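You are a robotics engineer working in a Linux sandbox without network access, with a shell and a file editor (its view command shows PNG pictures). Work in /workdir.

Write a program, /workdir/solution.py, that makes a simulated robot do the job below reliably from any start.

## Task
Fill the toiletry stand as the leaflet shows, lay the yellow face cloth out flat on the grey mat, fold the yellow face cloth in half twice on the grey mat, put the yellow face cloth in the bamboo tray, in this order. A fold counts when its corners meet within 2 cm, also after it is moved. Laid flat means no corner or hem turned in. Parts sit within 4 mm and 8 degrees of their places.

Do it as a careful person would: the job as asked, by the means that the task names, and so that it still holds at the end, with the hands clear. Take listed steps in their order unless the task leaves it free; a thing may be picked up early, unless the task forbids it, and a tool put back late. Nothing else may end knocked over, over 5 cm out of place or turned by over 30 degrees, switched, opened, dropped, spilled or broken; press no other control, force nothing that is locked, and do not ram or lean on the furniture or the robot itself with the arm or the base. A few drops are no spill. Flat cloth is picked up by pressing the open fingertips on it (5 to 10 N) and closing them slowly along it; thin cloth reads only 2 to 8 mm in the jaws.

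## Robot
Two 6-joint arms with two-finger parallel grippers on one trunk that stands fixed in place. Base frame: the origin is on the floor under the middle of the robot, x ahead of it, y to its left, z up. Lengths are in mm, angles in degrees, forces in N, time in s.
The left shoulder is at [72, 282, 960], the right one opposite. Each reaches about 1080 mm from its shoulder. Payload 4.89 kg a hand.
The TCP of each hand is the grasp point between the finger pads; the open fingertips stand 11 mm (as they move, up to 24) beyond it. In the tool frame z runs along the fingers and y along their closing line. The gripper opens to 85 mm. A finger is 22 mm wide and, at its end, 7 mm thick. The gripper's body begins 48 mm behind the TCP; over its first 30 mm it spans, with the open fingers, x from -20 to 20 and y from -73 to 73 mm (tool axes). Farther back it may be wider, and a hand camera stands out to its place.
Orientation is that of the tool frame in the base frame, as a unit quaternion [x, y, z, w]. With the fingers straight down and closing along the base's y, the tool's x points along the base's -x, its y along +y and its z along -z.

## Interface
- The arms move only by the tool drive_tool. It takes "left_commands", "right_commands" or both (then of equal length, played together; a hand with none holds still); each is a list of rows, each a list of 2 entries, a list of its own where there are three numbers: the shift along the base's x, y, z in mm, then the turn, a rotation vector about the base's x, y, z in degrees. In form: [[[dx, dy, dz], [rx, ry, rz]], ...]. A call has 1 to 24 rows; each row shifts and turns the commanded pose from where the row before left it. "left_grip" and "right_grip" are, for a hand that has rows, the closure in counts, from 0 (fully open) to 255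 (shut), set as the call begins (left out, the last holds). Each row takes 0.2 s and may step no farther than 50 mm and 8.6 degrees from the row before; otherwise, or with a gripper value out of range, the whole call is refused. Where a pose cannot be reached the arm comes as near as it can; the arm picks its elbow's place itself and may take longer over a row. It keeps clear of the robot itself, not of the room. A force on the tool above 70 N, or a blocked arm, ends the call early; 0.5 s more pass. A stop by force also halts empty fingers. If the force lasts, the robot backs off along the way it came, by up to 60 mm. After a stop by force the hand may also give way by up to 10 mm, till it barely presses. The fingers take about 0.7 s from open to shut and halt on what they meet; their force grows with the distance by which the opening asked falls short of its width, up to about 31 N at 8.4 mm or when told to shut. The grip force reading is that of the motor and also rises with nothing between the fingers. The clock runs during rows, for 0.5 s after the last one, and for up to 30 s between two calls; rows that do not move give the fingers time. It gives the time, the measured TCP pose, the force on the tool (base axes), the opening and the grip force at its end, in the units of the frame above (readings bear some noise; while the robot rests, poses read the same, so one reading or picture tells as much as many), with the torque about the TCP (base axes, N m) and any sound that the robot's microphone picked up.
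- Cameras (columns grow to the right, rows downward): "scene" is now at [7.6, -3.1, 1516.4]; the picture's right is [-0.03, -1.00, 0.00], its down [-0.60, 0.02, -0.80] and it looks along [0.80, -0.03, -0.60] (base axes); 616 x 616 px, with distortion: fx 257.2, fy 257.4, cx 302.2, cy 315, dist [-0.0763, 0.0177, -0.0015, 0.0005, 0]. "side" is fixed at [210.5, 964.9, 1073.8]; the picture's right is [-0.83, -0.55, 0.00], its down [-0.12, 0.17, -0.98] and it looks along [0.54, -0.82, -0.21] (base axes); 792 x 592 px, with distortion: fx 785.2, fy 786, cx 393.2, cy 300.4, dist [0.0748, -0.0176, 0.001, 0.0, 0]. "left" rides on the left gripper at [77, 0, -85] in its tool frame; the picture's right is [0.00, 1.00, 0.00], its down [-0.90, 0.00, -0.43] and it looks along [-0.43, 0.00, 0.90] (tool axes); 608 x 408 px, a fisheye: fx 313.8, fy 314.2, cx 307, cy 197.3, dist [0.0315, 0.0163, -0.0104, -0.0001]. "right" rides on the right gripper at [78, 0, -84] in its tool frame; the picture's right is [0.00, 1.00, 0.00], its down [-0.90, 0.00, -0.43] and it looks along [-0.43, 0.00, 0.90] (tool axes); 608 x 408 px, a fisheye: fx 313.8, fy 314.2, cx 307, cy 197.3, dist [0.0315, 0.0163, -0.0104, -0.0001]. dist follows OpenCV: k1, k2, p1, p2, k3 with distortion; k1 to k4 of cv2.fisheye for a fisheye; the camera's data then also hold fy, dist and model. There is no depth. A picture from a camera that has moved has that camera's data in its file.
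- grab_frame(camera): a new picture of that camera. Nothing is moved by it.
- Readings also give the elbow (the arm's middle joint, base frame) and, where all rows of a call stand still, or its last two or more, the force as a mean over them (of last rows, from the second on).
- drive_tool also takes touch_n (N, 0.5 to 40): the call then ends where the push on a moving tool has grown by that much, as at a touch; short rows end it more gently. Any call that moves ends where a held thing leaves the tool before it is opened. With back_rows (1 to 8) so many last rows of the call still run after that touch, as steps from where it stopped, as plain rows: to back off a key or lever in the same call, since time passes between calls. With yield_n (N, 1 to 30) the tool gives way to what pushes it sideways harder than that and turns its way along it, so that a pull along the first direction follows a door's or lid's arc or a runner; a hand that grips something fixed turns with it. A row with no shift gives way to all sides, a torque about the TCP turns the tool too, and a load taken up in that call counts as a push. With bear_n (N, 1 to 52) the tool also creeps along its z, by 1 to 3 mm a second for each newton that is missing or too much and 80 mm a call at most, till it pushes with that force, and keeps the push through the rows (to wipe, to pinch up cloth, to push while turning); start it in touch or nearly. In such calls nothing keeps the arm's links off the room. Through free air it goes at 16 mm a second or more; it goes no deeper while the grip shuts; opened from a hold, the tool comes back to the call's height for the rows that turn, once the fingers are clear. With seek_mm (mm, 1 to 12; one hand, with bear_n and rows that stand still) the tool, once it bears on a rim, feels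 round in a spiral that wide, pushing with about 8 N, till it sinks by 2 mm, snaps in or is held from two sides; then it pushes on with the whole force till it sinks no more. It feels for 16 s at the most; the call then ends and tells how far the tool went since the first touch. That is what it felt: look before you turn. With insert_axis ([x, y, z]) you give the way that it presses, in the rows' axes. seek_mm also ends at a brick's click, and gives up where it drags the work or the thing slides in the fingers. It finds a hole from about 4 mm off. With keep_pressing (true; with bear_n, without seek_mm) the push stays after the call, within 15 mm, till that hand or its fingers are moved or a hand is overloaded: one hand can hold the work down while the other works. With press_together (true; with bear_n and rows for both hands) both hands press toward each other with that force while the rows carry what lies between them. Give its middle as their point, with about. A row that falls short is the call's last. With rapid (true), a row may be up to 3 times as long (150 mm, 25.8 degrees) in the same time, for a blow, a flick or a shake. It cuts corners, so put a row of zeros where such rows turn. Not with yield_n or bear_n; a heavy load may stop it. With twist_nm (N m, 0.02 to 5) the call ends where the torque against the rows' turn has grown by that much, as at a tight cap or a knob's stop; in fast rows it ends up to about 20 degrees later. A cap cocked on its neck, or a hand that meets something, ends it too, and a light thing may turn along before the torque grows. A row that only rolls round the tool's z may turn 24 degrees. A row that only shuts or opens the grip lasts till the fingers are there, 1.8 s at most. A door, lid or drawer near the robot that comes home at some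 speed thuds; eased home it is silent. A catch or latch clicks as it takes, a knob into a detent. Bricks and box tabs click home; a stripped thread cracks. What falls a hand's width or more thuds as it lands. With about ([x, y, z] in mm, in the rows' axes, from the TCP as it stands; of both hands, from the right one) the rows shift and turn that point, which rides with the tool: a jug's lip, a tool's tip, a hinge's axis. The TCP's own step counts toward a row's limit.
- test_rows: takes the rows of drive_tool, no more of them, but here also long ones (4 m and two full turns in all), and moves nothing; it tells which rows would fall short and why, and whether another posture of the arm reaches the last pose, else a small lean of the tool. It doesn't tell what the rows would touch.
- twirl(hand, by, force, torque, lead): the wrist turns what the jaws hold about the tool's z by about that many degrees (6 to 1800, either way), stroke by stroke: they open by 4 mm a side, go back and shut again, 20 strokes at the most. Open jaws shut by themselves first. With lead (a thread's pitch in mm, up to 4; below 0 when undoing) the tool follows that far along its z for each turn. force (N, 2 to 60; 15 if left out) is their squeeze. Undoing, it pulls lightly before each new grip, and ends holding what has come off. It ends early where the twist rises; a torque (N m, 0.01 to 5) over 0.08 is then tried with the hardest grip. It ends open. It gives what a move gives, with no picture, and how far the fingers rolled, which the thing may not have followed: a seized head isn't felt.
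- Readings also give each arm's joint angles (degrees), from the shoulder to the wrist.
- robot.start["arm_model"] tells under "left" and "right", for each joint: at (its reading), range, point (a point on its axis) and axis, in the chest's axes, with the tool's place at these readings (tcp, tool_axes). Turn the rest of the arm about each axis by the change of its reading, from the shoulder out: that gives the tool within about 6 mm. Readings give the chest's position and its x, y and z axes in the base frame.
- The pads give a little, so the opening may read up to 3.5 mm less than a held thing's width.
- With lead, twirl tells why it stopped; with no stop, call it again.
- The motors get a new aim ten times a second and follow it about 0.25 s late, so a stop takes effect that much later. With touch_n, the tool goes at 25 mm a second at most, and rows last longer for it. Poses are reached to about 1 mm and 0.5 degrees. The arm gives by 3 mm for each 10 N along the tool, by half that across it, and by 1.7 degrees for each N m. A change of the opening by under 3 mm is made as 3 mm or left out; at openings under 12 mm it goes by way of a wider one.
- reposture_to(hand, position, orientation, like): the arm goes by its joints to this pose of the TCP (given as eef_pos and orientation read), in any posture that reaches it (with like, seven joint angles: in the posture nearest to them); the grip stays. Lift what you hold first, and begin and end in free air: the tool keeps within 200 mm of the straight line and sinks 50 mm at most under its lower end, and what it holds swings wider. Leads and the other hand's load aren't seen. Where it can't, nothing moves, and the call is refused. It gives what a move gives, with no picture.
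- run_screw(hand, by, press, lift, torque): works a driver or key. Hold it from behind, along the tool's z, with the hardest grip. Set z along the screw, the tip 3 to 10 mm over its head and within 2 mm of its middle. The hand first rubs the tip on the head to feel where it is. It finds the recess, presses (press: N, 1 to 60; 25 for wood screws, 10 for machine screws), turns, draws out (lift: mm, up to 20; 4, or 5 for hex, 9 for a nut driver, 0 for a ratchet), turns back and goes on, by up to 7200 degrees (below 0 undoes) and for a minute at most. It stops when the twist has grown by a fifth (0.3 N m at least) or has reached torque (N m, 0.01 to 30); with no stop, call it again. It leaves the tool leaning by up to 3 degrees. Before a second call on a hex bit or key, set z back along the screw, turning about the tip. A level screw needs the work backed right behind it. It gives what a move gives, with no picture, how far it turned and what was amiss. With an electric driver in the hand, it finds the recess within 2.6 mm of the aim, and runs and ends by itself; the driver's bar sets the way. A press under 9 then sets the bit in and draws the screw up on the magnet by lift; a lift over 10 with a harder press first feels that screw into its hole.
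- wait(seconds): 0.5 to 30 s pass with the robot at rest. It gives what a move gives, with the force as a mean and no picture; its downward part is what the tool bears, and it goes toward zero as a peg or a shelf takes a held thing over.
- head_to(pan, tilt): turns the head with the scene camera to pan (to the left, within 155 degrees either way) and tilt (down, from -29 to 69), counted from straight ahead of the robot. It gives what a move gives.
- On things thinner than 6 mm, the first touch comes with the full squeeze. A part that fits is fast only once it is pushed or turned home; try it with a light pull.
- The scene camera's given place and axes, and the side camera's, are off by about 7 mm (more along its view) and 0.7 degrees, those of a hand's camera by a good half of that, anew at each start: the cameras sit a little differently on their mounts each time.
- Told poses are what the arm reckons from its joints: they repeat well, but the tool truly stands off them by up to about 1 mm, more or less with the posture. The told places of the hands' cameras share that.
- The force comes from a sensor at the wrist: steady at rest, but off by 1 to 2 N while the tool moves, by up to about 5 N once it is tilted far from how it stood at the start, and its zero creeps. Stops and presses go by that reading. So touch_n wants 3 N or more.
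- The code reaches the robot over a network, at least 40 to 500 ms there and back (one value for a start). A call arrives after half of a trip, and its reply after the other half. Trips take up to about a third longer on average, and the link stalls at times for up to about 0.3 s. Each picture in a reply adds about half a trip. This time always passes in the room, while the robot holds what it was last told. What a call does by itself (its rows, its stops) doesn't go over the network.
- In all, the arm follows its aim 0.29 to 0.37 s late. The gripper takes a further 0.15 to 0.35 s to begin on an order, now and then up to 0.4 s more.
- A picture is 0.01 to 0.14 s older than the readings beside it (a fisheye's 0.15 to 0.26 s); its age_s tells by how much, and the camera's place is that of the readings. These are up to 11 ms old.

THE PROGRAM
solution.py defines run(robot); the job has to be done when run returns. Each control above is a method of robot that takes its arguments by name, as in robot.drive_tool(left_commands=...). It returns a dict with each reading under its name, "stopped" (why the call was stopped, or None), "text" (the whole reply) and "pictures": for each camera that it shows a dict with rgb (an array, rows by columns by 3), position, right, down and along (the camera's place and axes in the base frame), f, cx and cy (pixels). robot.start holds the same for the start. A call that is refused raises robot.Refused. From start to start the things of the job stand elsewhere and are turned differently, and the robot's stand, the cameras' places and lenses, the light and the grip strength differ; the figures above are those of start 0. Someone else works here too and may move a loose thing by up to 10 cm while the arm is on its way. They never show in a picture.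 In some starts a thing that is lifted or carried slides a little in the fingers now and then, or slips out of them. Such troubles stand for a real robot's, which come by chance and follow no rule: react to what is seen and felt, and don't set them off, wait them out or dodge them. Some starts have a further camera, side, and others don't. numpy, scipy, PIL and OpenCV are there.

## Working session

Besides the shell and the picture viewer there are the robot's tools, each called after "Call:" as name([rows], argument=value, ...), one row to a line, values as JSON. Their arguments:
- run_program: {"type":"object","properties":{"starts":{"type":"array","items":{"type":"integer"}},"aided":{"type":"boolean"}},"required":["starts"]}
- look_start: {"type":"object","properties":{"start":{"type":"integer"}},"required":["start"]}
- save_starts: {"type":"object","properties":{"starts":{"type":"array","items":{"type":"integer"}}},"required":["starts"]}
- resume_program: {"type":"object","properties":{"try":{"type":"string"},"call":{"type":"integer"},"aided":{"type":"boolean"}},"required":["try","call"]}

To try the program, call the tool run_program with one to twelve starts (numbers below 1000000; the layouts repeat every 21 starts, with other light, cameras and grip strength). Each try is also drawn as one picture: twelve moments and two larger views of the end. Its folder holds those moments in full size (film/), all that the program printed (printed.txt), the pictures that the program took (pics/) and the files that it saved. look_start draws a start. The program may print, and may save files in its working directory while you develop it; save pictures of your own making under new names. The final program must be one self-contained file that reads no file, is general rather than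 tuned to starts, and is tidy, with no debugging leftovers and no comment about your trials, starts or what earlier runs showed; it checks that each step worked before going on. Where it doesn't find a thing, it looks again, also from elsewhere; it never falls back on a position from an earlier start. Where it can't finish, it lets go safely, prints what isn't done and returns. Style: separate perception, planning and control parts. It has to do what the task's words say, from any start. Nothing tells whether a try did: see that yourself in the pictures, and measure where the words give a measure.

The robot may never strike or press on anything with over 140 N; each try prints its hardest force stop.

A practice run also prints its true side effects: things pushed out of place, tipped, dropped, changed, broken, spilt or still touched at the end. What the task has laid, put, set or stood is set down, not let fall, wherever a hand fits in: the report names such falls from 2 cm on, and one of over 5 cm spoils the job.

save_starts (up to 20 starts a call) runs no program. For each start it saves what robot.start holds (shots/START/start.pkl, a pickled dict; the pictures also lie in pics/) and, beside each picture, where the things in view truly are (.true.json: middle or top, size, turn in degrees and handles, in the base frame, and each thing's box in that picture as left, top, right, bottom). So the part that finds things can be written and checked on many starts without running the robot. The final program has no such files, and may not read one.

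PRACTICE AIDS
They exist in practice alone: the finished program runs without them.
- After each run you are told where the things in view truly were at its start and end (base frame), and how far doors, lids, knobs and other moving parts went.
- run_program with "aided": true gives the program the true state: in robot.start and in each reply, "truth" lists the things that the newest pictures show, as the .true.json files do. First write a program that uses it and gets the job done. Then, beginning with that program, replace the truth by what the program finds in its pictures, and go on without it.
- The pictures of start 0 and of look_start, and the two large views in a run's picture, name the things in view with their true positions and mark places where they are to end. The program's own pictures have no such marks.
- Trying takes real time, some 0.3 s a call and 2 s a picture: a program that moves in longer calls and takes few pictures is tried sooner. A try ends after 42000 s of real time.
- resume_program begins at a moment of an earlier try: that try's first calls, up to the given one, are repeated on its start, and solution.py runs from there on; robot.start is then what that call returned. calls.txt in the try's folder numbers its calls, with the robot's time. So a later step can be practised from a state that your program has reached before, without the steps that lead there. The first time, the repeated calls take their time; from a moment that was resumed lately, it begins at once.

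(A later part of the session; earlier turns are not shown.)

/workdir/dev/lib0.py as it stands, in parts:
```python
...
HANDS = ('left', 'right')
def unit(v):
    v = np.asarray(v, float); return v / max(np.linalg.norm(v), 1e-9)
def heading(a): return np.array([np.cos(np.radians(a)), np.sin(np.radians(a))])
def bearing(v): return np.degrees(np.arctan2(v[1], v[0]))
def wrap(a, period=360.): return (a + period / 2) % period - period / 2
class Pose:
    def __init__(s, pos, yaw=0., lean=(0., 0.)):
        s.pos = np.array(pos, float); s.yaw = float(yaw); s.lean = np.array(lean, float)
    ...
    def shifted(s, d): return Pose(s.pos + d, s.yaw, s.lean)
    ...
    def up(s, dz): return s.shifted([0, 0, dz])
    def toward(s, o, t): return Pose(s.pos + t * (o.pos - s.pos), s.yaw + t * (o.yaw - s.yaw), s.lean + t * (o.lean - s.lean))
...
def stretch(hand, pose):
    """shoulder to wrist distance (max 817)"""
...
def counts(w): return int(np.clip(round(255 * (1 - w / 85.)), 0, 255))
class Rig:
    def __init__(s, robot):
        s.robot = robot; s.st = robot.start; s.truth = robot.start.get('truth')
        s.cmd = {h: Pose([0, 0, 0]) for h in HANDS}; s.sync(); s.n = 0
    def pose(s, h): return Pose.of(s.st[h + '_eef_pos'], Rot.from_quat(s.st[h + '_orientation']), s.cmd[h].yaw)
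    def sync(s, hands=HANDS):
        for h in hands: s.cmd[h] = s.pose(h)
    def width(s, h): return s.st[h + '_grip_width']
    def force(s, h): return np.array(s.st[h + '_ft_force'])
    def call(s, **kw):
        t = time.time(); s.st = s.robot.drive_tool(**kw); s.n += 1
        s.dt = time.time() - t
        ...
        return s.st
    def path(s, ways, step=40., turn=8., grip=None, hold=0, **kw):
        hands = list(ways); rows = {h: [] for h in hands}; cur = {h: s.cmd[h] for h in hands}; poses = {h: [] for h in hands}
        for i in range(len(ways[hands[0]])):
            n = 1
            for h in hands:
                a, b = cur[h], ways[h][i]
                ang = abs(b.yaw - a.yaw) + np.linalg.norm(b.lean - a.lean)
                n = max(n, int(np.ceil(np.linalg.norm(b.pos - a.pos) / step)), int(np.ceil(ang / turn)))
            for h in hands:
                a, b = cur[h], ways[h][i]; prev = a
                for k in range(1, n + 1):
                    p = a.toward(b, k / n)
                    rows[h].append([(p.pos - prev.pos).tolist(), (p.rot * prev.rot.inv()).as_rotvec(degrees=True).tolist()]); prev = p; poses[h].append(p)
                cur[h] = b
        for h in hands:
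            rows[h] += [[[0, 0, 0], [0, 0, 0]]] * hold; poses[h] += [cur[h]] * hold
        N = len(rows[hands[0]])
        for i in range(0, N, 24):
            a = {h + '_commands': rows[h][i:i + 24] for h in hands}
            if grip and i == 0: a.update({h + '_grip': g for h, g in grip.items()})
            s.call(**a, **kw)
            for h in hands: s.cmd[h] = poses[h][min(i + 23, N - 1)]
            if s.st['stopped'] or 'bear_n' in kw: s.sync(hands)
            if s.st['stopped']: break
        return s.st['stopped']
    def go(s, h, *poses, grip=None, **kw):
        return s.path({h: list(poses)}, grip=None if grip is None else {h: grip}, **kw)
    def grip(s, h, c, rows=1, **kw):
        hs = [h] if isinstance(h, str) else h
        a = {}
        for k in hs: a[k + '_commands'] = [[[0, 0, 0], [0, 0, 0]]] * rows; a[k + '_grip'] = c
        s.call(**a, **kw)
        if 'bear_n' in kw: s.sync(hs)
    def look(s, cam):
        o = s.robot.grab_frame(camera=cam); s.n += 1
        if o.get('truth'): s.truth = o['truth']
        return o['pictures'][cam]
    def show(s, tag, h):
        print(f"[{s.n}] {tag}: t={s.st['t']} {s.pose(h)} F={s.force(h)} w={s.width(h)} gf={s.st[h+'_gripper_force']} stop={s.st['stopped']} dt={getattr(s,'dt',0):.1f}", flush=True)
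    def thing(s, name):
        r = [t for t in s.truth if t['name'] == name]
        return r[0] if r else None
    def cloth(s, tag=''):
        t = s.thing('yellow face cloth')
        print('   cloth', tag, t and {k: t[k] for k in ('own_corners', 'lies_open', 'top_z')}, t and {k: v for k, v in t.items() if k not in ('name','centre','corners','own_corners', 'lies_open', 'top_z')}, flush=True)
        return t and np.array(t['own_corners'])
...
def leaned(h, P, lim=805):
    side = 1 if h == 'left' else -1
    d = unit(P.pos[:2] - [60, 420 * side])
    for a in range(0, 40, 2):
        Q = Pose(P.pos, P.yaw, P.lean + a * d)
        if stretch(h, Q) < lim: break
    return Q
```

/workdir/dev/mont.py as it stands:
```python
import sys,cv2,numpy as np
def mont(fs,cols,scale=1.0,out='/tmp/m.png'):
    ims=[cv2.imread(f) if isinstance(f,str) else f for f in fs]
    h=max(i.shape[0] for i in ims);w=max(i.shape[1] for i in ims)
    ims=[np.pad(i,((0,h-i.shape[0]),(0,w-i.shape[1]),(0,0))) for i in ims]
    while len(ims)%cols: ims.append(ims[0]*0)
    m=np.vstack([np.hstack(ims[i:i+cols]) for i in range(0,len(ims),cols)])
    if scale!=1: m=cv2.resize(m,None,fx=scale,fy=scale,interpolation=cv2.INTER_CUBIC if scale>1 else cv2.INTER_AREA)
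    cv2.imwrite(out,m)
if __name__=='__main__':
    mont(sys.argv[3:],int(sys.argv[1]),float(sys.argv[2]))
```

View /tmp/m.png

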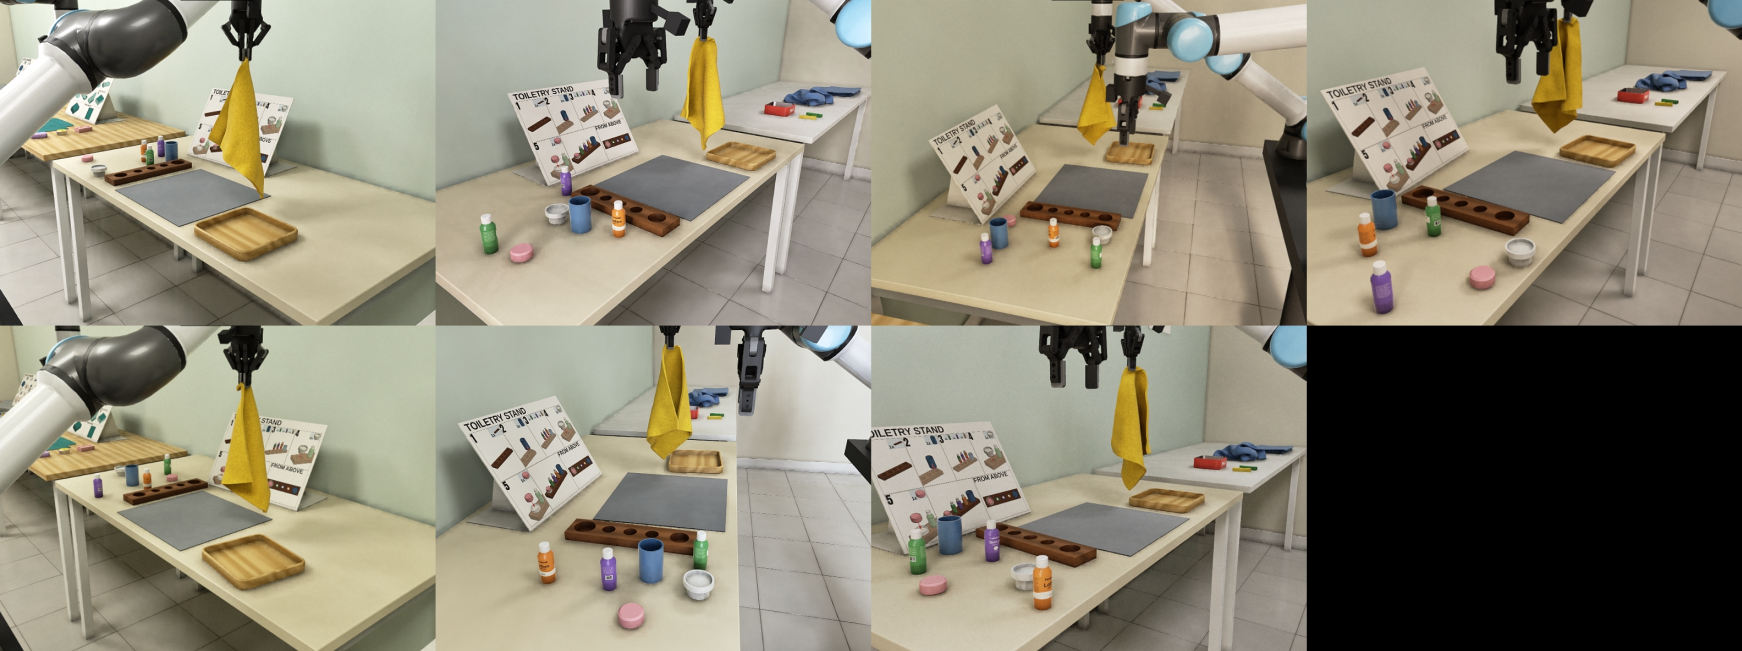

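```bash
cd /workdir; python3 - <<'E'
s=open('dev/lib0.py').read()
s=s.replace("""                    p = a.toward(b, k / n)
                    rows[h]""","""                    p = leaned(h, a.toward(b, k / n))
                    rows[h]""").replace("a, b = cur[h], ways[h][i]; prev = a","a, b = cur[h], ways[h][i]; prev = poses[h][-1] if poses[h] else a")
s=s.replace("""                cur[h] = b
""","""                cur[h] = b
""").replace("poses[h] += [cur[h]] * hold","poses[h] += [poses[h][-1]] * hold")
s=s.replace("""            if s.st['stopped']: break
""","""            for h in hands:
                if np.linalg.norm(s.pose(h).pos - s.cmd[h].pos) > 8: print('   OFF', h, s.pose(h), s.cmd[h]); s.sync([h])
            if s.st['stopped']: break
""")
s=s.replace("""    for a in range(0, 40, 2):
        Q = Pose(P.pos, P.yaw, P.lean + a * d)
        if stretch(h, Q) < lim: break
    return Q""","""    for a in np.arange(0, 45, .25):
        Q = Pose(P.pos, P.yaw, P.lean + a * d)
        if stretch(h, Q) < lim: break
    return Q""")
s=s.replace("def path(s, ways, step=40., turn=8.,","def path(s, ways, step=40., turn=6.,")
s=s.replace("""            for h in hands:
                a, b = cur[h], ways[h][i]
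                ang = abs(b.yaw - a.yaw) + np.linalg.norm(b.lean - a.lean)
""","""            for h in hands:
                a, b = cur[h], ways[h][i]
                ang = abs(b.yaw - a.yaw) + 1.5 * np.linalg.norm(leaned(h, b).lean - leaned(h, a).lean)
""")
s=s.replace("class Rig:\n    def __init__(s, robot):\n","class Rig:\n    def __init__(s, robot):\n        import sys; sys.stdout = open('log.txt', 'w', buffering=1)\n")
s=s.replace("""        o = s.robot.grab_frame(camera=cam); s.n += 1
""","""        o = s.robot.grab_frame(camera=cam); s.n += 1
        if tag: pickle.dump((o['pictures'][cam], o.get('truth')), open(f'v{s.n:03d}_{tag}.pkl', 'wb'))
""").replace("def look(s, cam):","def look(s, cam, tag=None):")
s=s.replace("stop={s.st['stopped']} dt","stop={(s.st['stopped'] or '')[:70]} dt")
s+='''
def project(p, P):
    d = np.asarray(P, float) - p['position']
    x, y, z = d @ p['right'], d @ p['down'], d @ p['along']; k = p['dist']
    if p['model'] == 'fisheye':
        r = np.hypot(x, y) + 1e-9; t = np.arctan2(r, z); t2 = t * t
        s = t * (1 + t2 * (k[0] + t2 * (k[1] + t2 * (k[2] + t2 * k[3])))) / r; u, v = x * s, y * s
    else:
        x, y = x / z, y / z; r2 = x * x + y * y; s = 1 + r2 * (k[0] + r2 * k[1])
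        u = x * s + 2 * k[2] * x * y + k[3] * (r2 + 2 * x * x); v = y * s + k[2] * (r2 + 2 * y * y) + 2 * k[3] * x * y
    return np.stack([p['cx'] + p['f'] * u, p['cy'] + p['fy'] * v], -1)
def topview(p, c, half=250, z=745, truth=None, res=1.):
    g = np.arange(-half, half, res)
    X, Y = np.meshgrid(c[0] - g, c[1] - g, indexing='ij')
    uv = project(p, np.stack([X, Y, X * 0 + z], -1)).astype(np.float32)
    im = cv2.remap(p['rgb'][:, :, ::-1].copy(), uv[..., 0], uv[..., 1], cv2.INTER_CUBIC)
    for t in truth or []:
        if t['name'] == 'yellow face cloth':
            for i, q in enumerate(t['own_corners']):
                q = np.array(q); q = p['position'] + (q - p['position']) * (z - p['position'][2]) / (q[2] - p['position'][2])
                xy = (int((c[1] - q[1] + half) / res), int((c[0] - q[0] + half) / res))
                cv2.circle(im, xy, 4, (255, 0, 0), 1); cv2.putText(im, str(i), (xy[0] + 5, xy[1] - 5), 0, .5, (255, 0, 0), 1)
            cv2.putText(im, str(t['lies_open']), (5, 20), 0, .6, (0, 0, 255), 2)
    return im
'''
open('dev/lib0.py','w').write(s)
E
cat > dev/tops.py <<'E'
import sys,glob,pickle; sys.path.insert(0,'/workdir/dev')
from lib0 import *
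from mont import mont
cols=int(sys.argv[1]); sc=float(sys.argv[2]); ims=[]
for pat in sys.argv[3:]:
  for f in sorted(glob.glob(pat)):
    p,T=pickle.load(open(f,'rb'))
    m=[t for t in T or [] if t['name']=='grey mat']
    im=topview(p,m[0]['top'] if m else (785,0),truth=T,half=230)
    cv2.putText(im,f.split('_start')[1][:-4],(70,20),0,.55,(0,0,255),2)
    ims.append(im)
mont(ims,cols,sc)
E
cat > solution.py <<'E'
import sys; sys.path.insert(0,'/workdir/dev')
from lib0 import *
def run(robot):
    r = Rig(robot); h='right'
    C = r.cloth(); mat=np.array(r.thing('grey mat')['top']); m=mat[:2]
    c = C[3]; mid = np.array(r.thing('yellow face cloth')['centre'])
    d = unit((mid-c)[:2]); 
    yaw = wrap(bearing(d)-90,180)
    p = c[:2]+d*22
    P = Pose([*p,775],yaw)
    away=Pose([560,m[1]+420,1100])
    r.path({h:[P.up(100),P],'left':[away,away]},grip={h:counts(46)}); r.show('above',h)
    r.go(h,P.up(-30),step=5,touch_n=4); r.show('touch',h)
    for w in (25,0):
        r.grip(h,counts(w),rows=3,bear_n=7); r.show('close',h)
    P=r.cmd[h]
    u=heading(-105)
    r.go(h,Pose([850,-280,1000],P.yaw),Pose([750,-200,1180],P.yaw),step=35,grip=255); r.show('lift',h); r.cloth()
    for spin in (0,60,120,180,240,300):
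        y2=wrap(P.yaw+bearing(u)-bearing(-d)+spin-15)+15
        y2=np.clip(y2,-135,170)
        top=m+[-10,120]
        r.go(h,Pose([*(top+u*120),1170],y2),Pose([*top,1150],y2),step=35,hold=3); r.show('hang',h); r.cloth()
        r.go(h,Pose([*(top+u*90),1020],y2),Pose([*(top+u*230),880],y2),Pose([*(top+u*350),820],y2),step=25); r.show('laid',h); r.cloth()
        r.go('left',Pose([m[0]-110,m[1]+50,1100],0)); r.look('left',f'spin{spin}'); r.go('left',away)
        r.go(h,Pose([*(top+u*200),1050],y2),Pose([*(top+u*160),1170],y2),step=35)
E
```

```text
(no output)
```

Call:
run_program(starts=[2,6,10,3], aided=true)

```text
start 2: the program ran to its end; ended at 157 s after 44 calls; force stops 0; side effects: gs towel is still touched; picture: runs/007_start2/film.png
truly, at the start (base frame, mm): toiletry stand middle [785.0, 250.0, 751.0], turned -90.0 degrees; footed soap dish middle [639.0, 353.0, 756.0], turned -101.0 degrees; shampoo bottle middle [831.0, 325.0, 782.0], turned -151.0 degrees; shower gel bottle middle [943.0, 424.0, 782.0], turned 72.0 degrees; lotion bottle middle [854.0, 404.0, 782.0], turned -142.0 degrees; tooth mug middle [939.0, 341.0, 777.0], turned 2.0 degrees; round guest soap middle [683.0, 554.0, 750.0], turned 155.0 degrees; yellow face cloth middle [991.0, -328.0, 760.0], its own corners [[1052.0, -236.0, 743.0], [1046.0, -376.0, 743.0], [1014.0, -432.0, 743.0], [871.0, -253.0, 748.0]], 36% lying open; grey mat top [785.0, 0.0, 743.0], turned -90.0 degrees; bamboo tray top [709.0, -328.0, 746.0], turned -90.0 degrees; bamboo tray middle [709.0, -328.0, 753.0], turned -90.0 degrees
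truly, at the end (base frame, mm): toiletry stand middle [785.0, 250.0, 751.0], turned -90.0 degrees; footed soap dish middle [639.0, 353.0, 756.0], turned -101.0 degrees; shampoo bottle middle [831.0, 325.0, 782.0], turned -151.0 degrees; shower gel bottle middle [943.0, 424.0, 782.0], turned 72.0 degrees; lotion bottle middle [854.0, 404.0, 782.0], turned -142.0 degrees; tooth mug middle [939.0, 341.0, 777.0], turned 2.0 degrees; round guest soap middle [683.0, 554.0, 750.0], turned 155.0 degrees; yellow face cloth middle [752.0, -35.0, 961.0], its own corners [[635.0, -17.0, 923.0], [809.0, -5.0, 777.0], [717.0, -24.0, 912.0], [741.0, -42.0, 1141.0]], 17% lying open; grey mat top [785.0, 0.0, 743.0], turned -90.0 degrees; bamboo tray top [709.0, -328.0, 746.0], turned -90.0 degrees

start 6: the program ran to its end; ended at 151 s after 44 calls; force stops 0; side effects: gs towel is still touched; picture: runs/007_start6/film.png
truly, at the start (base frame, mm): toiletry stand middle [782.0, 245.0, 751.0], turned -91.0 degrees; footed soap dish middle [877.0, 377.0, 756.0], turned 0.0 degrees; shampoo bottle middle [887.0, 547.0, 782.0], turned 13.0 degrees; shower gel bottle middle [980.0, 262.0, 782.0], turned 54.0 degrees; lotion bottle middle [711.0, 334.0, 782.0], turned -162.0 degrees; tooth mug middle [802.0, 368.0, 777.0], turned -6.0 degrees; round guest soap middle [814.0, 521.0, 750.0], turned -1.0 degrees; yellow face cloth middle [984.0, -329.0, 760.0], its own corners [[1045.0, -236.0, 743.0], [1036.0, -377.0, 743.0], [1005.0, -432.0, 743.0], [865.0, -254.0, 748.0]], 36% lying open; grey mat top [785.0, 0.0, 743.0], turned -90.0 degrees; bamboo tray top [712.0, -332.0, 746.0], turned -93.0 degrees; bamboo tray middle [712.0, -332.0, 753.0],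 turned -93.0 degrees
truly, at the end (base frame, mm): toiletry stand middle [782.0, 245.0, 751.0], turned -91.0 degrees; footed soap dish middle [877.0, 377.0, 756.0], turned 0.0 degrees; shampoo bottle middle [887.0, 547.0, 782.0], turned 13.0 degrees; shower gel bottle middle [980.0, 262.0, 782.0], turned 54.0 degrees; lotion bottle middle [711.0, 334.0, 782.0], turned -162.0 degrees; tooth mug middle [802.0, 368.0, 777.0], turned -6.0 degrees; round guest soap middle [814.0, 521.0, 750.0], turned -1.0 degrees; yellow face cloth middle [743.0, -37.0, 958.0], its own corners [[762.0, 36.0, 912.0], [736.0, -46.0, 768.0], [722.0, -91.0, 891.0], [742.0, -46.0, 1142.0]], 16% lying open; grey mat top [785.0, 0.0, 743.0], turned -90.0 degrees; bamboo tray top [712.0, -332.0, 746.0], turned -93.0 degrees

start 10: the program ran to its end; ended at 145 s after 44 calls; force stops 0; side effects: gs towel is still touched; picture: runs/007_start10/film.png
truly, at the start (base frame, mm): toiletry stand middle [834.0, 301.0, 751.0], turned -88.0 degrees; footed soap dish middle [617.0, 399.0, 756.0], turned 17.0 degrees; shampoo bottle middle [825.0, 409.0, 782.0], turned 129.0 degrees; shower gel bottle middle [736.0, 623.0, 782.0], turned 5.0 degrees; lotion bottle middle [884.0, 529.0, 782.0], turned -26.0 degrees; tooth mug middle [942.0, 435.0, 777.0], turned -64.0 degrees; round guest soap middle [640.0, 488.0, 750.0], turned -126.0 degrees; yellow face cloth middle [1009.0, -288.0, 760.0], its own corners [[1074.0, -199.0, 743.0], [1060.0, -339.0, 743.0], [1027.0, -392.0, 743.0], [892.0, -208.0, 748.0]], 35% lying open; grey mat top [785.0, 50.0, 743.0], turned -90.0 degrees; bamboo tray top [715.0, -251.0, 746.0], turned -94.0 degrees; bamboo tray middle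 [715.0, -251.0, 753.0], turned -94.0 degrees
truly, at the end (base frame, mm): toiletry stand middle [834.0, 301.0, 751.0], turned -88.0 degrees; footed soap dish middle [617.0, 399.0, 756.0], turned 17.0 degrees; shampoo bottle middle [825.0, 409.0, 782.0], turned 129.0 degrees; shower gel bottle middle [736.0, 623.0, 782.0], turned 5.0 degrees; lotion bottle middle [884.0, 529.0, 782.0], turned -26.0 degrees; tooth mug middle [942.0, 435.0, 777.0], turned -64.0 degrees; round guest soap middle [640.0, 488.0, 750.0], turned -126.0 degrees; yellow face cloth middle [746.0, 13.0, 962.0], its own corners [[781.0, 79.0, 914.0], [759.0, 34.0, 772.0], [713.0, -21.0, 899.0], [741.0, 9.0, 1142.0]], 15% lying open; grey mat top [785.0, 50.0, 743.0], turned -90.0 degrees; bamboo tray top [715.0, -251.0, 746.0], turned -94.0 degrees

start 3: the program ran to its end; ended at 156 s after 44 calls; force stops 0; side effects: gs towel is still touched; picture: runs/007_start3/film.png
truly, at the start (base frame, mm): toiletry stand middle [830.0, 259.0, 751.0], turned -92.0 degrees; footed soap dish middle [657.0, 424.0, 756.0], turned 131.0 degrees; shampoo bottle middle [660.0, 340.0, 782.0], turned -54.0 degrees; shower gel bottle middle [830.0, 439.0, 782.0], turned 71.0 degrees; lotion bottle middle [957.0, 442.0, 782.0], turned 173.0 degrees; tooth mug middle [756.0, 391.0, 777.0], turned -58.0 degrees; round guest soap middle [765.0, 519.0, 750.0], turned -3.0 degrees; yellow face cloth middle [962.0, -360.0, 758.0], its own corners [[1036.0, -285.0, 743.0], [993.0, -421.0, 745.0], [951.0, -462.0, 743.0], [859.0, -260.0, 748.0]], 36% lying open; grey mat top [785.0, 0.0, 743.0], turned -90.0 degrees; bamboo tray top [733.0, -317.0, 746.0], turned -84.0 degrees;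 bamboo tray middle [733.0, -317.0, 753.0], turned -84.0 degrees
truly, at the end (base frame, mm): toiletry stand middle [830.0, 259.0, 751.0], turned -92.0 degrees; footed soap dish middle [657.0, 424.0, 756.0], turned 131.0 degrees; shampoo bottle middle [660.0, 340.0, 782.0], turned -54.0 degrees; shower gel bottle middle [830.0, 439.0, 782.0], turned 71.0 degrees; lotion bottle middle [957.0, 442.0, 782.0], turned 173.0 degrees; tooth mug middle [756.0, 391.0, 777.0], turned -58.0 degrees; round guest soap middle [765.0, 519.0, 750.0], turned -3.0 degrees; yellow face cloth middle [742.0, -34.0, 958.0], its own corners [[691.0, -17.0, 910.0], [803.0, -31.0, 767.0], [680.0, -15.0, 911.0], [740.0, -40.0, 1141.0]], 18% lying open; grey mat top [785.0, 0.0, 743.0], turned -90.0 degrees; bamboo tray top [733.0, -317.0, 746.0], turned -84.0 degrees
```

```bash
cd /workdir; grep -E 'close|lift|OFF' runs/007_start*/log.txt | cut -c1-170; python3 dev/tops.py 6 0.7 'runs/007_start*/v*.pkl'
```

```text
runs/007_start10/log.txt:[3] close: t=7.5 Pose([ 911.6 -220.8  766.2], 55.7, [ 0.4 -0.3]) F=[ 1.3 -1.3  7.3] w=25.6 gf=1.8 stop= dt=9.1
runs/007_start10/log.txt:[4] close: t=10.3 Pose([ 911.1 -220.1  766.7], 55.7, [ 0.3 -0.4]) F=[ 1.3 -0.5  6.2] w=4.8 gf=24.1 stop= dt=10.1
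runs/007_start10/log.txt:[5] lift: t=14.1 Pose([ 749.3 -200.2 1177. ], 55.7, [-0.2  0.3]) F=[-0.6 -0.1 -1.1] w=4.8 gf=24.6 stop= dt=16.3
runs/007_start2/log.txt:[3] close: t=8.3 Pose([ 890.5 -265.8  767.7], 57.9, [ 0.6 -0.1]) F=[0.9 0.3 6.8] w=24.1 gf=0.7 stop= dt=11.9
runs/007_start2/log.txt:[4] close: t=11.8 Pose([ 890.  -265.6  768. ], 57.9, [ 0.5 -0.2]) F=[ 0.8 -1.3  7.7] w=5.0 gf=28.0 stop= dt=16.7
runs/007_start2/log.txt:[5] lift: t=15.7 Pose([ 749.  -200.5 1175.8], 57.9, [-0.4  0. ]) F=[-0.1  0.  -0.4] w=4.3 gf=27.7 stop= dt=18.5
runs/007_start3/log.txt:[3] close: t=7.7 Pose([ 876.1 -275.8  766.6], 45.6, [ 0.3 -0.5]) F=[ 0.4 -1.7  7.9] w=24.8 gf=1.5 stop= dt=9.1
runs/007_start3/log.txt:[4] close: t=14.2 Pose([ 876.2 -275.9  767.5], 45.5, [ 0.1 -0.3]) F=[ 0.  -1.7  6.6] w=6.9 gf=4.9 stop= dt=21.8
runs/007_start3/log.txt:[5] lift: t=18.1 Pose([ 748.7 -199.5 1174.7], 45.5, [0.2 0.2]) F=[ 0.  -0.6 -1.7] w=5.9 gf=3.3 stop= dt=14.0
runs/007_start6/log.txt:[3] close: t=7.2 Pose([ 885.  -266.   766.9], 57.8, [ 0.5 -0.1]) F=[ 0.4 -1.3  7.7] w=24.4 gf=1.5 stop= dt=8.7
runs/007_start6/log.txt:[4] close: t=13.3 Pose([ 884.6 -265.9  767.3], 57.6, [0.2 0.3]) F=[2.  0.2 7.5] w=7.1 gf=5.2 stop= dt=30.4
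runs/007_start6/log.txt:[5] lift: t=17.0 Pose([ 749.3 -200.  1175.6], 57.7, [-0.2 -0.3]) F=[ 0.2  0.3 -1. ] w=6.4 gf=3.7 stop= dt=16.5
```

View /tmp/m.png

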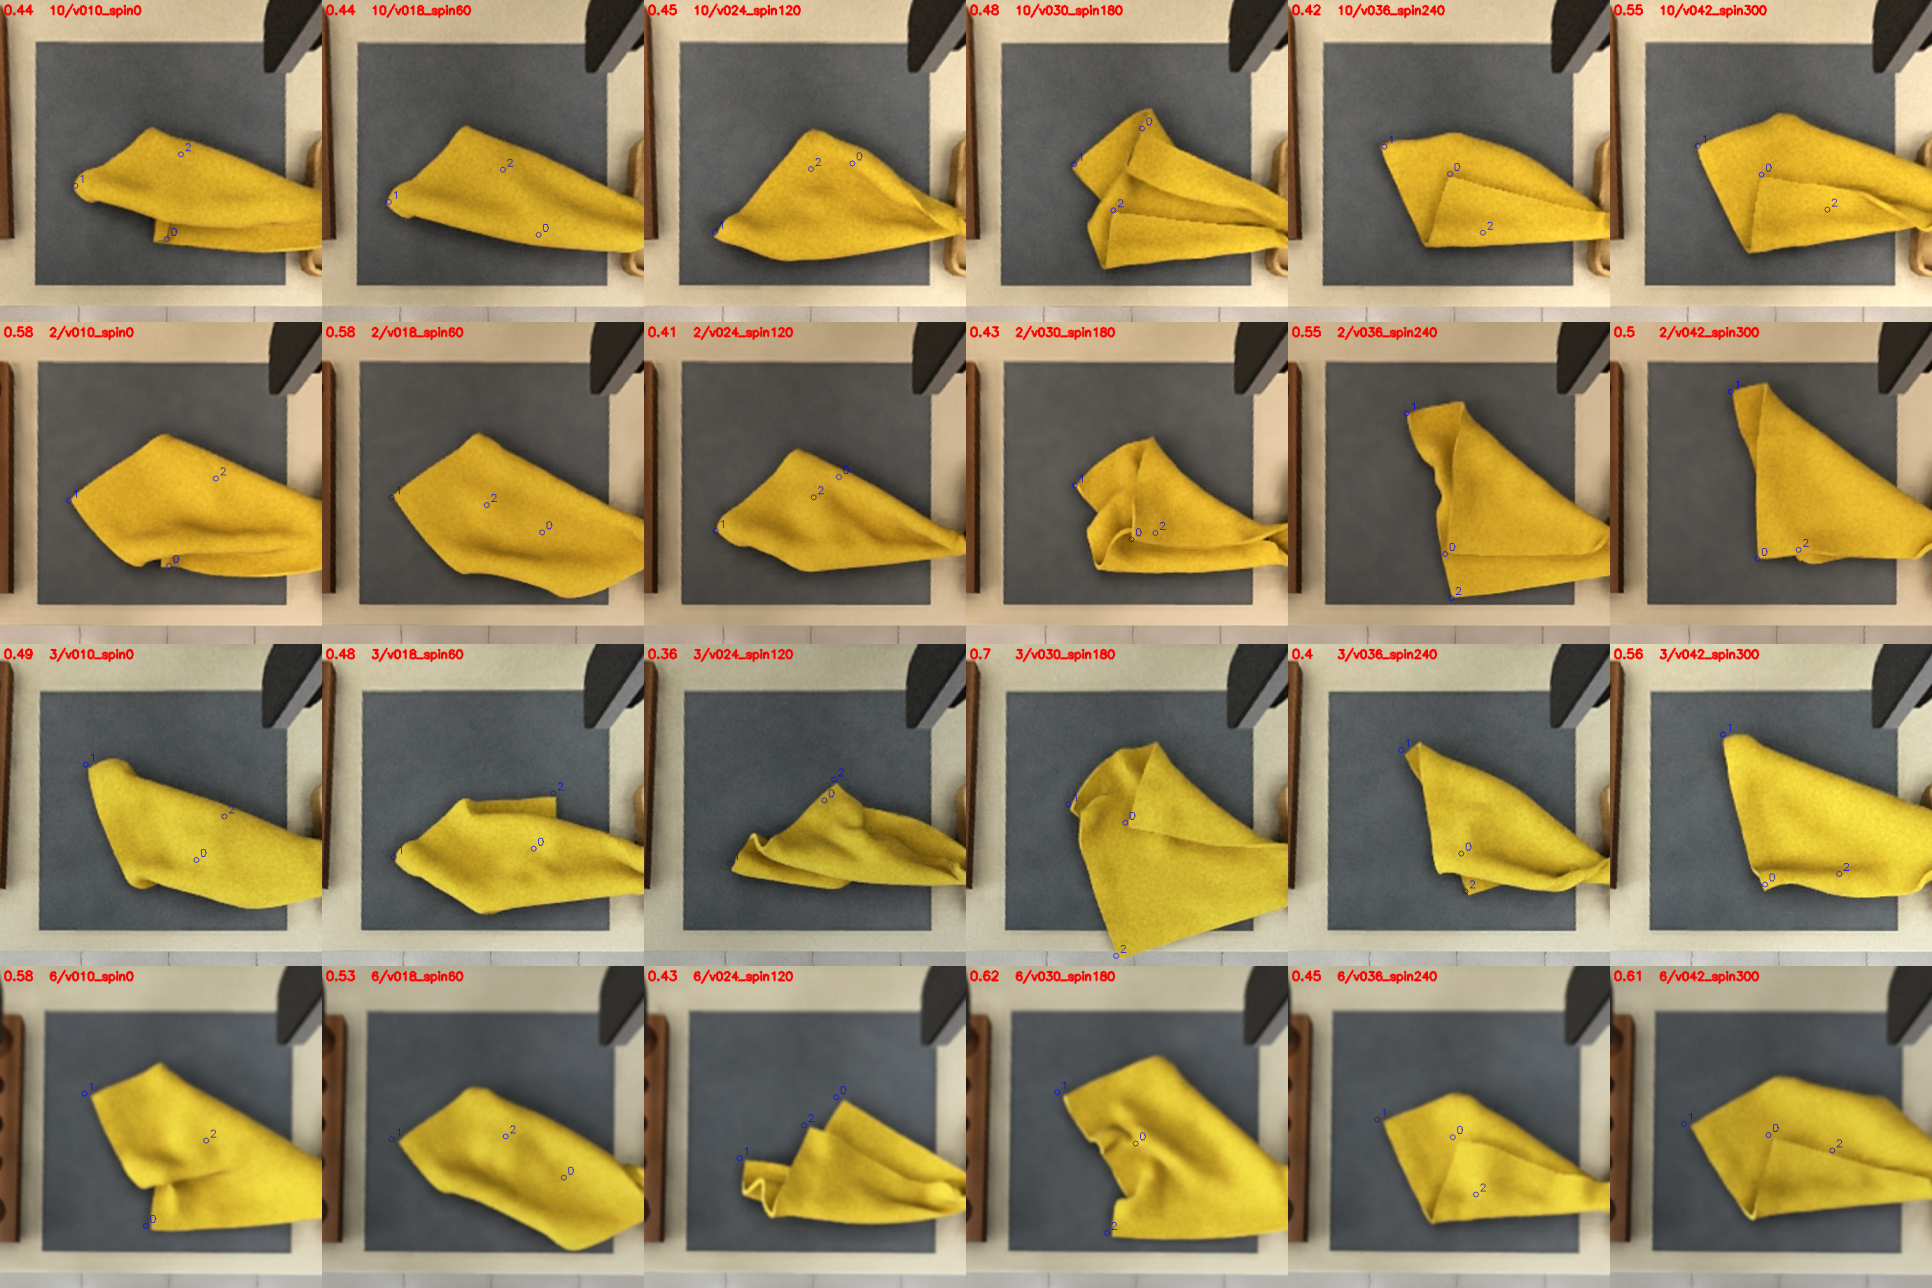

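```bash
cd /workdir; cat > dev/t_col.py <<'E'
import sys,glob,pickle,json; sys.path.insert(0,'/workdir/dev')
from lib0 import *
from mont import mont
ims=[];ims2=[]
for s in range(0,40):
    d=pickle.load(open(f'/workdir/shots/{s}/start.pkl','rb'))
    p=d['pictures']['right']
    rgb=cv2.GaussianBlur(p['rgb'],(0,0),.7).astype(np.float32)+1
    R,G,B=rgb[...,0],rgb[...,1],rgb[...,2]
    y=(np.minimum(R,G)-B)/(np.maximum(R,G)+10)
    if s<20:
      ims.append(p['rgb'][130:,:400,::-1]); 
      ims.append(cv2.applyColorMap(np.clip(y*255,0,255).astype(np.uint8),cv2.COLORMAP_TURBO)[130:,:400])
mont(ims,8,0.6)
E
python3 dev/t_col.py
```

```text
(no output)
```

View /tmp/m.png

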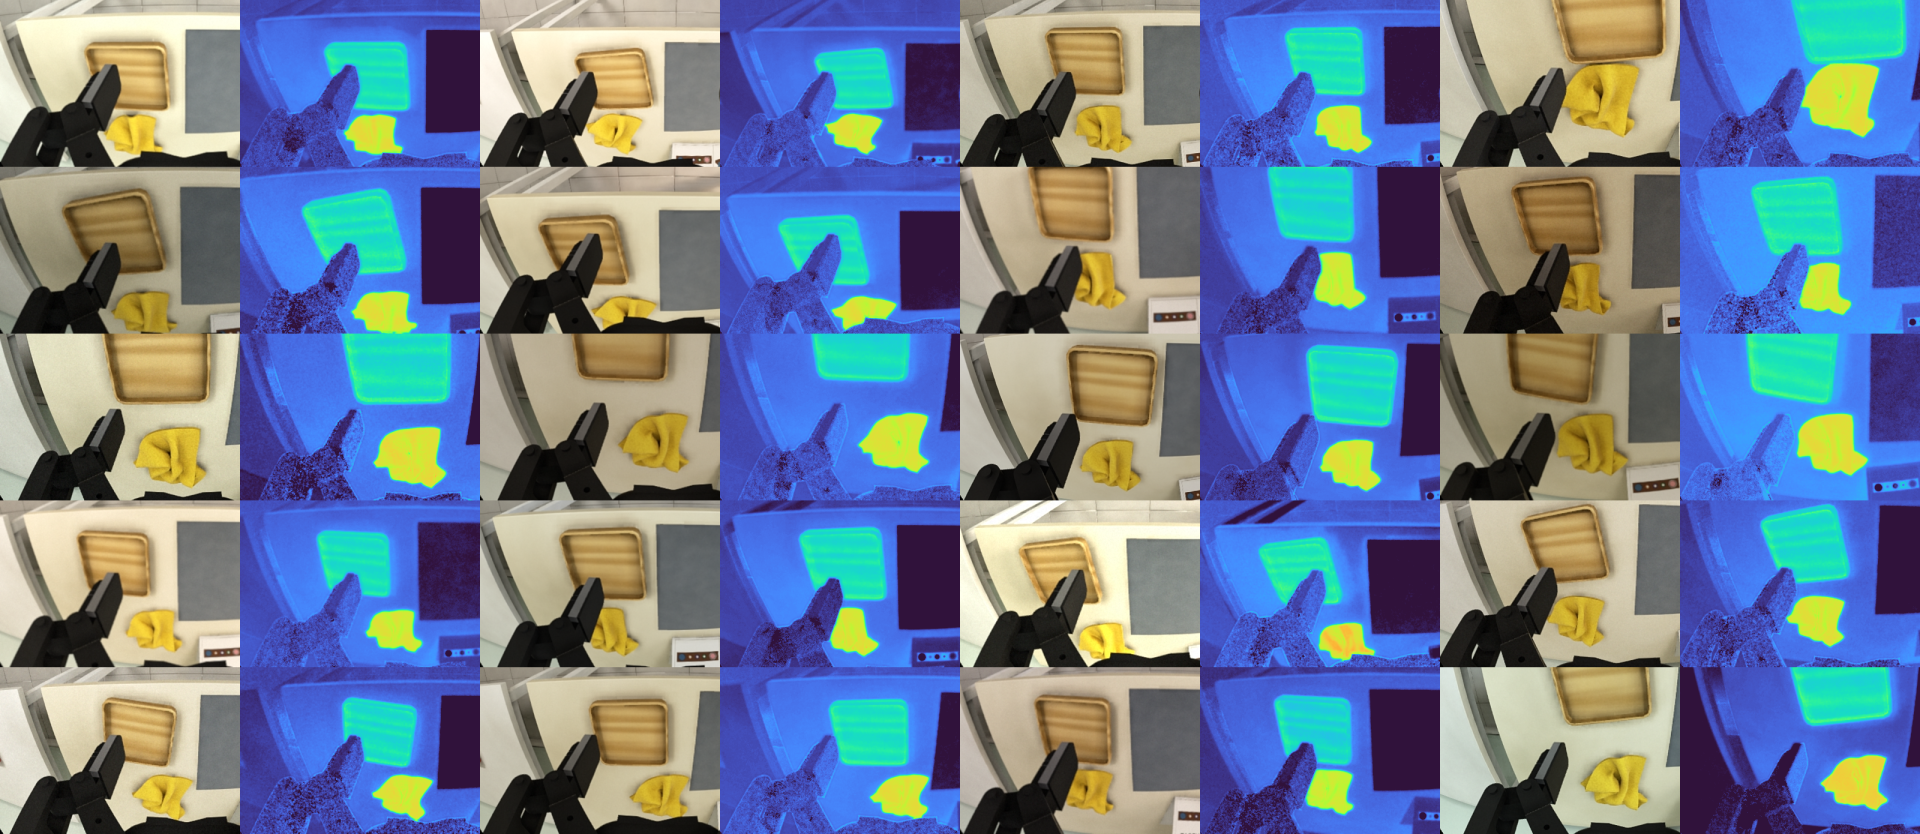

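```bash
cd /workdir; cat > dev/cl0.py <<'E'
from lib0 import *
from scipy.ndimage import gaussian_filter1d
def yellow(p):
    rgb=cv2.GaussianBlur(p['rgb'].astype(np.float32),(0,0),.6)
    R,G,B=rgb[...,0],rgb[...,1],rgb[...,2]
    return (np.minimum(R,G)-B)/(np.maximum(R,G)+10)
def outline(p,c,z=746,half=330):
    g=np.arange(-half,half,1.)
    X,Y=np.meshgrid(c[0]+g,c[1]+g)
    uv=project(p,np.stack([X,Y,X*0+z],-1)).astype(np.float32)
    y=cv2.remap(yellow(p),uv[...,0],uv[...,1],cv2.INTER_LINEAR)
    m=cv2.morphologyEx((y>.48).astype(np.uint8),cv2.MORPH_OPEN,np.ones((3,3)))
    cs,_=cv2.findContours(m,cv2.RETR_EXTERNAL,cv2.CHAIN_APPROX_NONE)
    o=max(cs,key=cv2.contourArea)[:,0].astype(float)+np.array(c[:2])-half
    if cv2.contourArea(o.astype(np.float32),True)<0: o=o[::-1]
    o=gaussian_filter1d(o,1.,axis=0,mode='wrap')
    o=np.vstack([o,o[:1]]); s=np.r_[0,np.cumsum(np.linalg.norm(np.diff(o,axis=0),axis=1))]
    t=np.arange(0,s[-1],1.)
    return np.c_[np.interp(t,s,o[:,0]),np.interp(t,s,o[:,1])]
def cross(a,b): return a[...,0]*b[...,1]-a[...,1]*b[...,0]
class Tip: 
    def __repr__(s): return f'Tip({s.pos} a={s.angle:.0f} b={s.blunt:.1f} in={bearing(s.inward):.0f})'
def tips(o,k=22):
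    a=np.roll(o,k,0)-o; b=np.roll(o,-k,0)-o
    ang=np.degrees(np.arctan2(cross(b,a),(a*b).sum(1)))%360
    out=[]; n=len(o)
    for i in np.nonzero(ang<150)[0]:
        if ang[i]>ang[np.arange(i-15,i+16)%n].min(): continue
        L=[]
        for sg in (-1,1):
            q=o[(i+sg*np.arange(8,40))%n]; m=q.mean(0); d=np.linalg.svd(q-m)[2][0]
            L.append((m,d*np.sign(d@(m-o[i]))))
        t=Tip(); t.i=i
        t.angle=np.degrees(np.arctan2(cross(L[1][1],L[0][1]),L[1][1]@L[0][1]))%360
        if t.angle>150: continue
        x=L[0][0]+L[0][1]*cross(L[1][0]-L[0][0],L[1][1])/cross(L[0][1],L[1][1])
        t.inward=unit(L[0][1]+L[1][1]); t.blunt=float(np.linalg.norm(o[(i+np.arange(-15,16))%n]-x,axis=1).min())
        t.pos=o[i]; t.apex=x; t.arms=(L[0][1],L[1][1]); out.append(t)
    return out
def bow(o,a,b):
    n=len(o); q=o[np.arange(a.i,a.i+(b.i-a.i)%n+1)%n]
    d=cross(q-a.pos,unit(b.pos-a.pos)); return d.max(),d.min()
def pinch_pose(h,t,cam_pref,inset=20,z=775,d=None):
    d=t.inward if d is None else d
    best=None
    for k in (-2,-1,0,1,2):
        yaw=wrap(bearing(d)-90,180)+180*k
        mid=-15 if h=='left' else 15
        if abs(yaw-mid)>155: continue
        sc=heading(180+yaw)@unit(cam_pref)
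        if best is None or sc>best[0]: best=(sc,yaw)
    P=Pose([*(t.pos+d*inset),z],best[1])
    side=1 if h=='left' else -1
    x=heading(P.yaw); x=x*np.sign(x@(P.pos[:2]-[60,420*side]))
    for a in range(0,36,2):
        Q=Pose(P.pos,P.yaw,x*a)
        if stretch(h,Q)<800: break
    Q.pos=Q.pos-np.r_[Q.R[:2,2]*23,0]
    return Q
def back(P,d): return P.shifted(-P.R[:,2]*d)
def pinch(r,PS,opening=42):
    hs=list(PS)
    r.path({h:[PS[h].up(70),PS[h]] for h in hs},grip={h:counts(opening) for h in hs})
    for h in hs: r.show('above',h)
    r.grip(hs,counts(opening),rows=3,bear_n=7)
    for h in hs: r.show('bear',h)
    r.grip(hs,counts(16),rows=3,bear_n=7)
    for h in hs: r.show('bear2',h)
    r.grip(hs,255,rows=2)
    for h in hs: r.show('shut',h)
E
cat > solution.py <<'E'
import sys; sys.path.insert(0,'/workdir/dev')
from cl0 import *
def spread(r,m,chord,outward,away):
    """both hands hold; chord = distance; outward = bearing of outward normal"""
    L,R=r.cmd['left'],r.cmd['right']
    d=L.pos[:2]-R.pos[:2]; mid=(L.pos[:2]+R.pos[:2])/2
    turn=wrap(90-bearing(d))
    def both(x,z,f=1.,c=None):
        c=np.array([x,m[1]]) if c is None else c
        e=heading(bearing(d)+turn*f)*chord/2
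        return {'left':Pose([*(c+e),z],np.clip(L.yaw+turn*f,-170,140)),'right':Pose([*(c-e),z],np.clip(R.yaw+turn*f,-140,170))}
    def run(seq,**kw):
        return r.path({h:[s[h] for s in seq] for h in HANDS},**kw)
    x0=m[0]-200 if away else m[0]+80
    run([both(0,860,0,mid),both(0,980,.5,(mid+[m[0]-60,m[1]])/2),both(m[0]-100,1110),both(x0,1110)],step=30,hold=2)
    for h in HANDS: r.show('hang',h)
    r.cloth(); r.look('side')
    if away: seq=[both(m[0]-200,1050),both(m[0]-130,1020),both(m[0]+40,850),both(m[0]+110,790),both(m[0]+135,774)]
    else: seq=[both(m[0]+70,1060),both(m[0]-20,970),both(m[0]-130,840),both(m[0]-175,778)]
    run(seq,step=25)
    for h in HANDS: r.show('laid',h)
    r.cloth(); r.look('side')
    r.grip(list(HANDS),counts(40),rows=2)
    r.path({h:[r.cmd[h].up(30),r.cmd[h].up(120)] for h in HANDS},step=20); r.cloth()
def survey(r,m,tag,right_away=True):
    w={'left':[Pose([m[0]-110,m[1]+10,1120],0,(6,0))]}
    if right_away: w['right']=[Pose([m[0]-180,m[1]-420,1000])]
    r.path(w,grip={'left':0})
    p=r.look('left',tag); o=outline(p,m); T=tips(o); print(tag,T); return o,T
def run(robot):
    r = Rig(robot); h='right'
    C = r.cloth(); mat=np.array(r.thing('grey mat')['top']); m=mat[:2]
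    c=np.array(r.thing('yellow face cloth')['centre'])
    away=Pose([560,m[1]+420,1100])
    r.path({h:[Pose([c[0]-90,c[1],950])],'left':[away]})
    o=outline(r.look('right','heap'),c); T=tips(o); print(T)
    A=min(T,key=lambda t:np.linalg.norm(t.pos-C[3,:2]))
    pinch(r,{h:pinch_pose(h,A,(-1,0))})
    P=r.cmd[h]; u=heading(-105)
    y2=P.yaw+wrap(bearing(u)-bearing(-A.inward)); top=m+[-10,120]
    r.go(h,Pose([850,-280,1000],P.yaw),Pose([750,-150,1170],P.yaw+20),Pose([*top,1150],y2),step=35,hold=2); r.show('hang',h); r.cloth()
    r.go(h,Pose([*(top+u*90),1020],y2),Pose([*(top+u*230),880],y2),Pose([*(top+u*350),820],y2),step=25); r.show('laid',h)
    o,T=survey(r,m,'kite',False); r.cloth()
    a=r.cmd[h].pos[:2]
    far=max(T,key=lambda t:np.linalg.norm(t.pos-a)); ax=unit(far.pos-a)
    cand=[t for t in T if 200<np.linalg.norm(t.pos-a)<345 and t is not far]
    E=max(cand,key=lambda t:abs(cross(ax,t.pos-a))-4*t.blunt-.5*t.angle); print('E',E)
    P=pinch_pose('left',E,(1,-.5) if E.pos[0]>m[0] else (-1,0))
    chord=np.hypot(np.linalg.norm(P.pos[:2]-a),35)
    pinch(r,{'left':P})
    spread(r,m,chord,0,False)
    for it in range(2):
        o,T=survey(r,m,f'spread{it}')
        best=None
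        for i,a in enumerate(T):
          for b in T:
            if a is b: continue
            L=np.linalg.norm(a.pos-b.pos); hi,lo=bow(o,a,b)
            if not 200<L<345 or hi>35: continue
            n=unit(b.pos-a.pos); out=np.array([n[1],-n[0]])
            sc=abs(a.angle-90)+abs(b.angle-90)+3*(a.blunt+b.blunt)+.5*abs(L-295)+hi-lo-25*out[0]
            if best is None or sc<best[0]: best=(sc,a,b,out)
        sc,a,b,out=best; print('pair',best)
        if a.pos[1]<b.pos[1]: a,b=b,a
        PS={'left':pinch_pose('left',a,(.3,-1)),'right':pinch_pose('right',b,(-.3,-1))}
        r.path({h:[PS[h].up(130)] for h in HANDS})
        pinch(r,PS)
        spread(r,m,np.linalg.norm(PS['left'].pos-PS['right'].pos),0,True)
    survey(r,m,'end')
E
```

```text
(no output)
```

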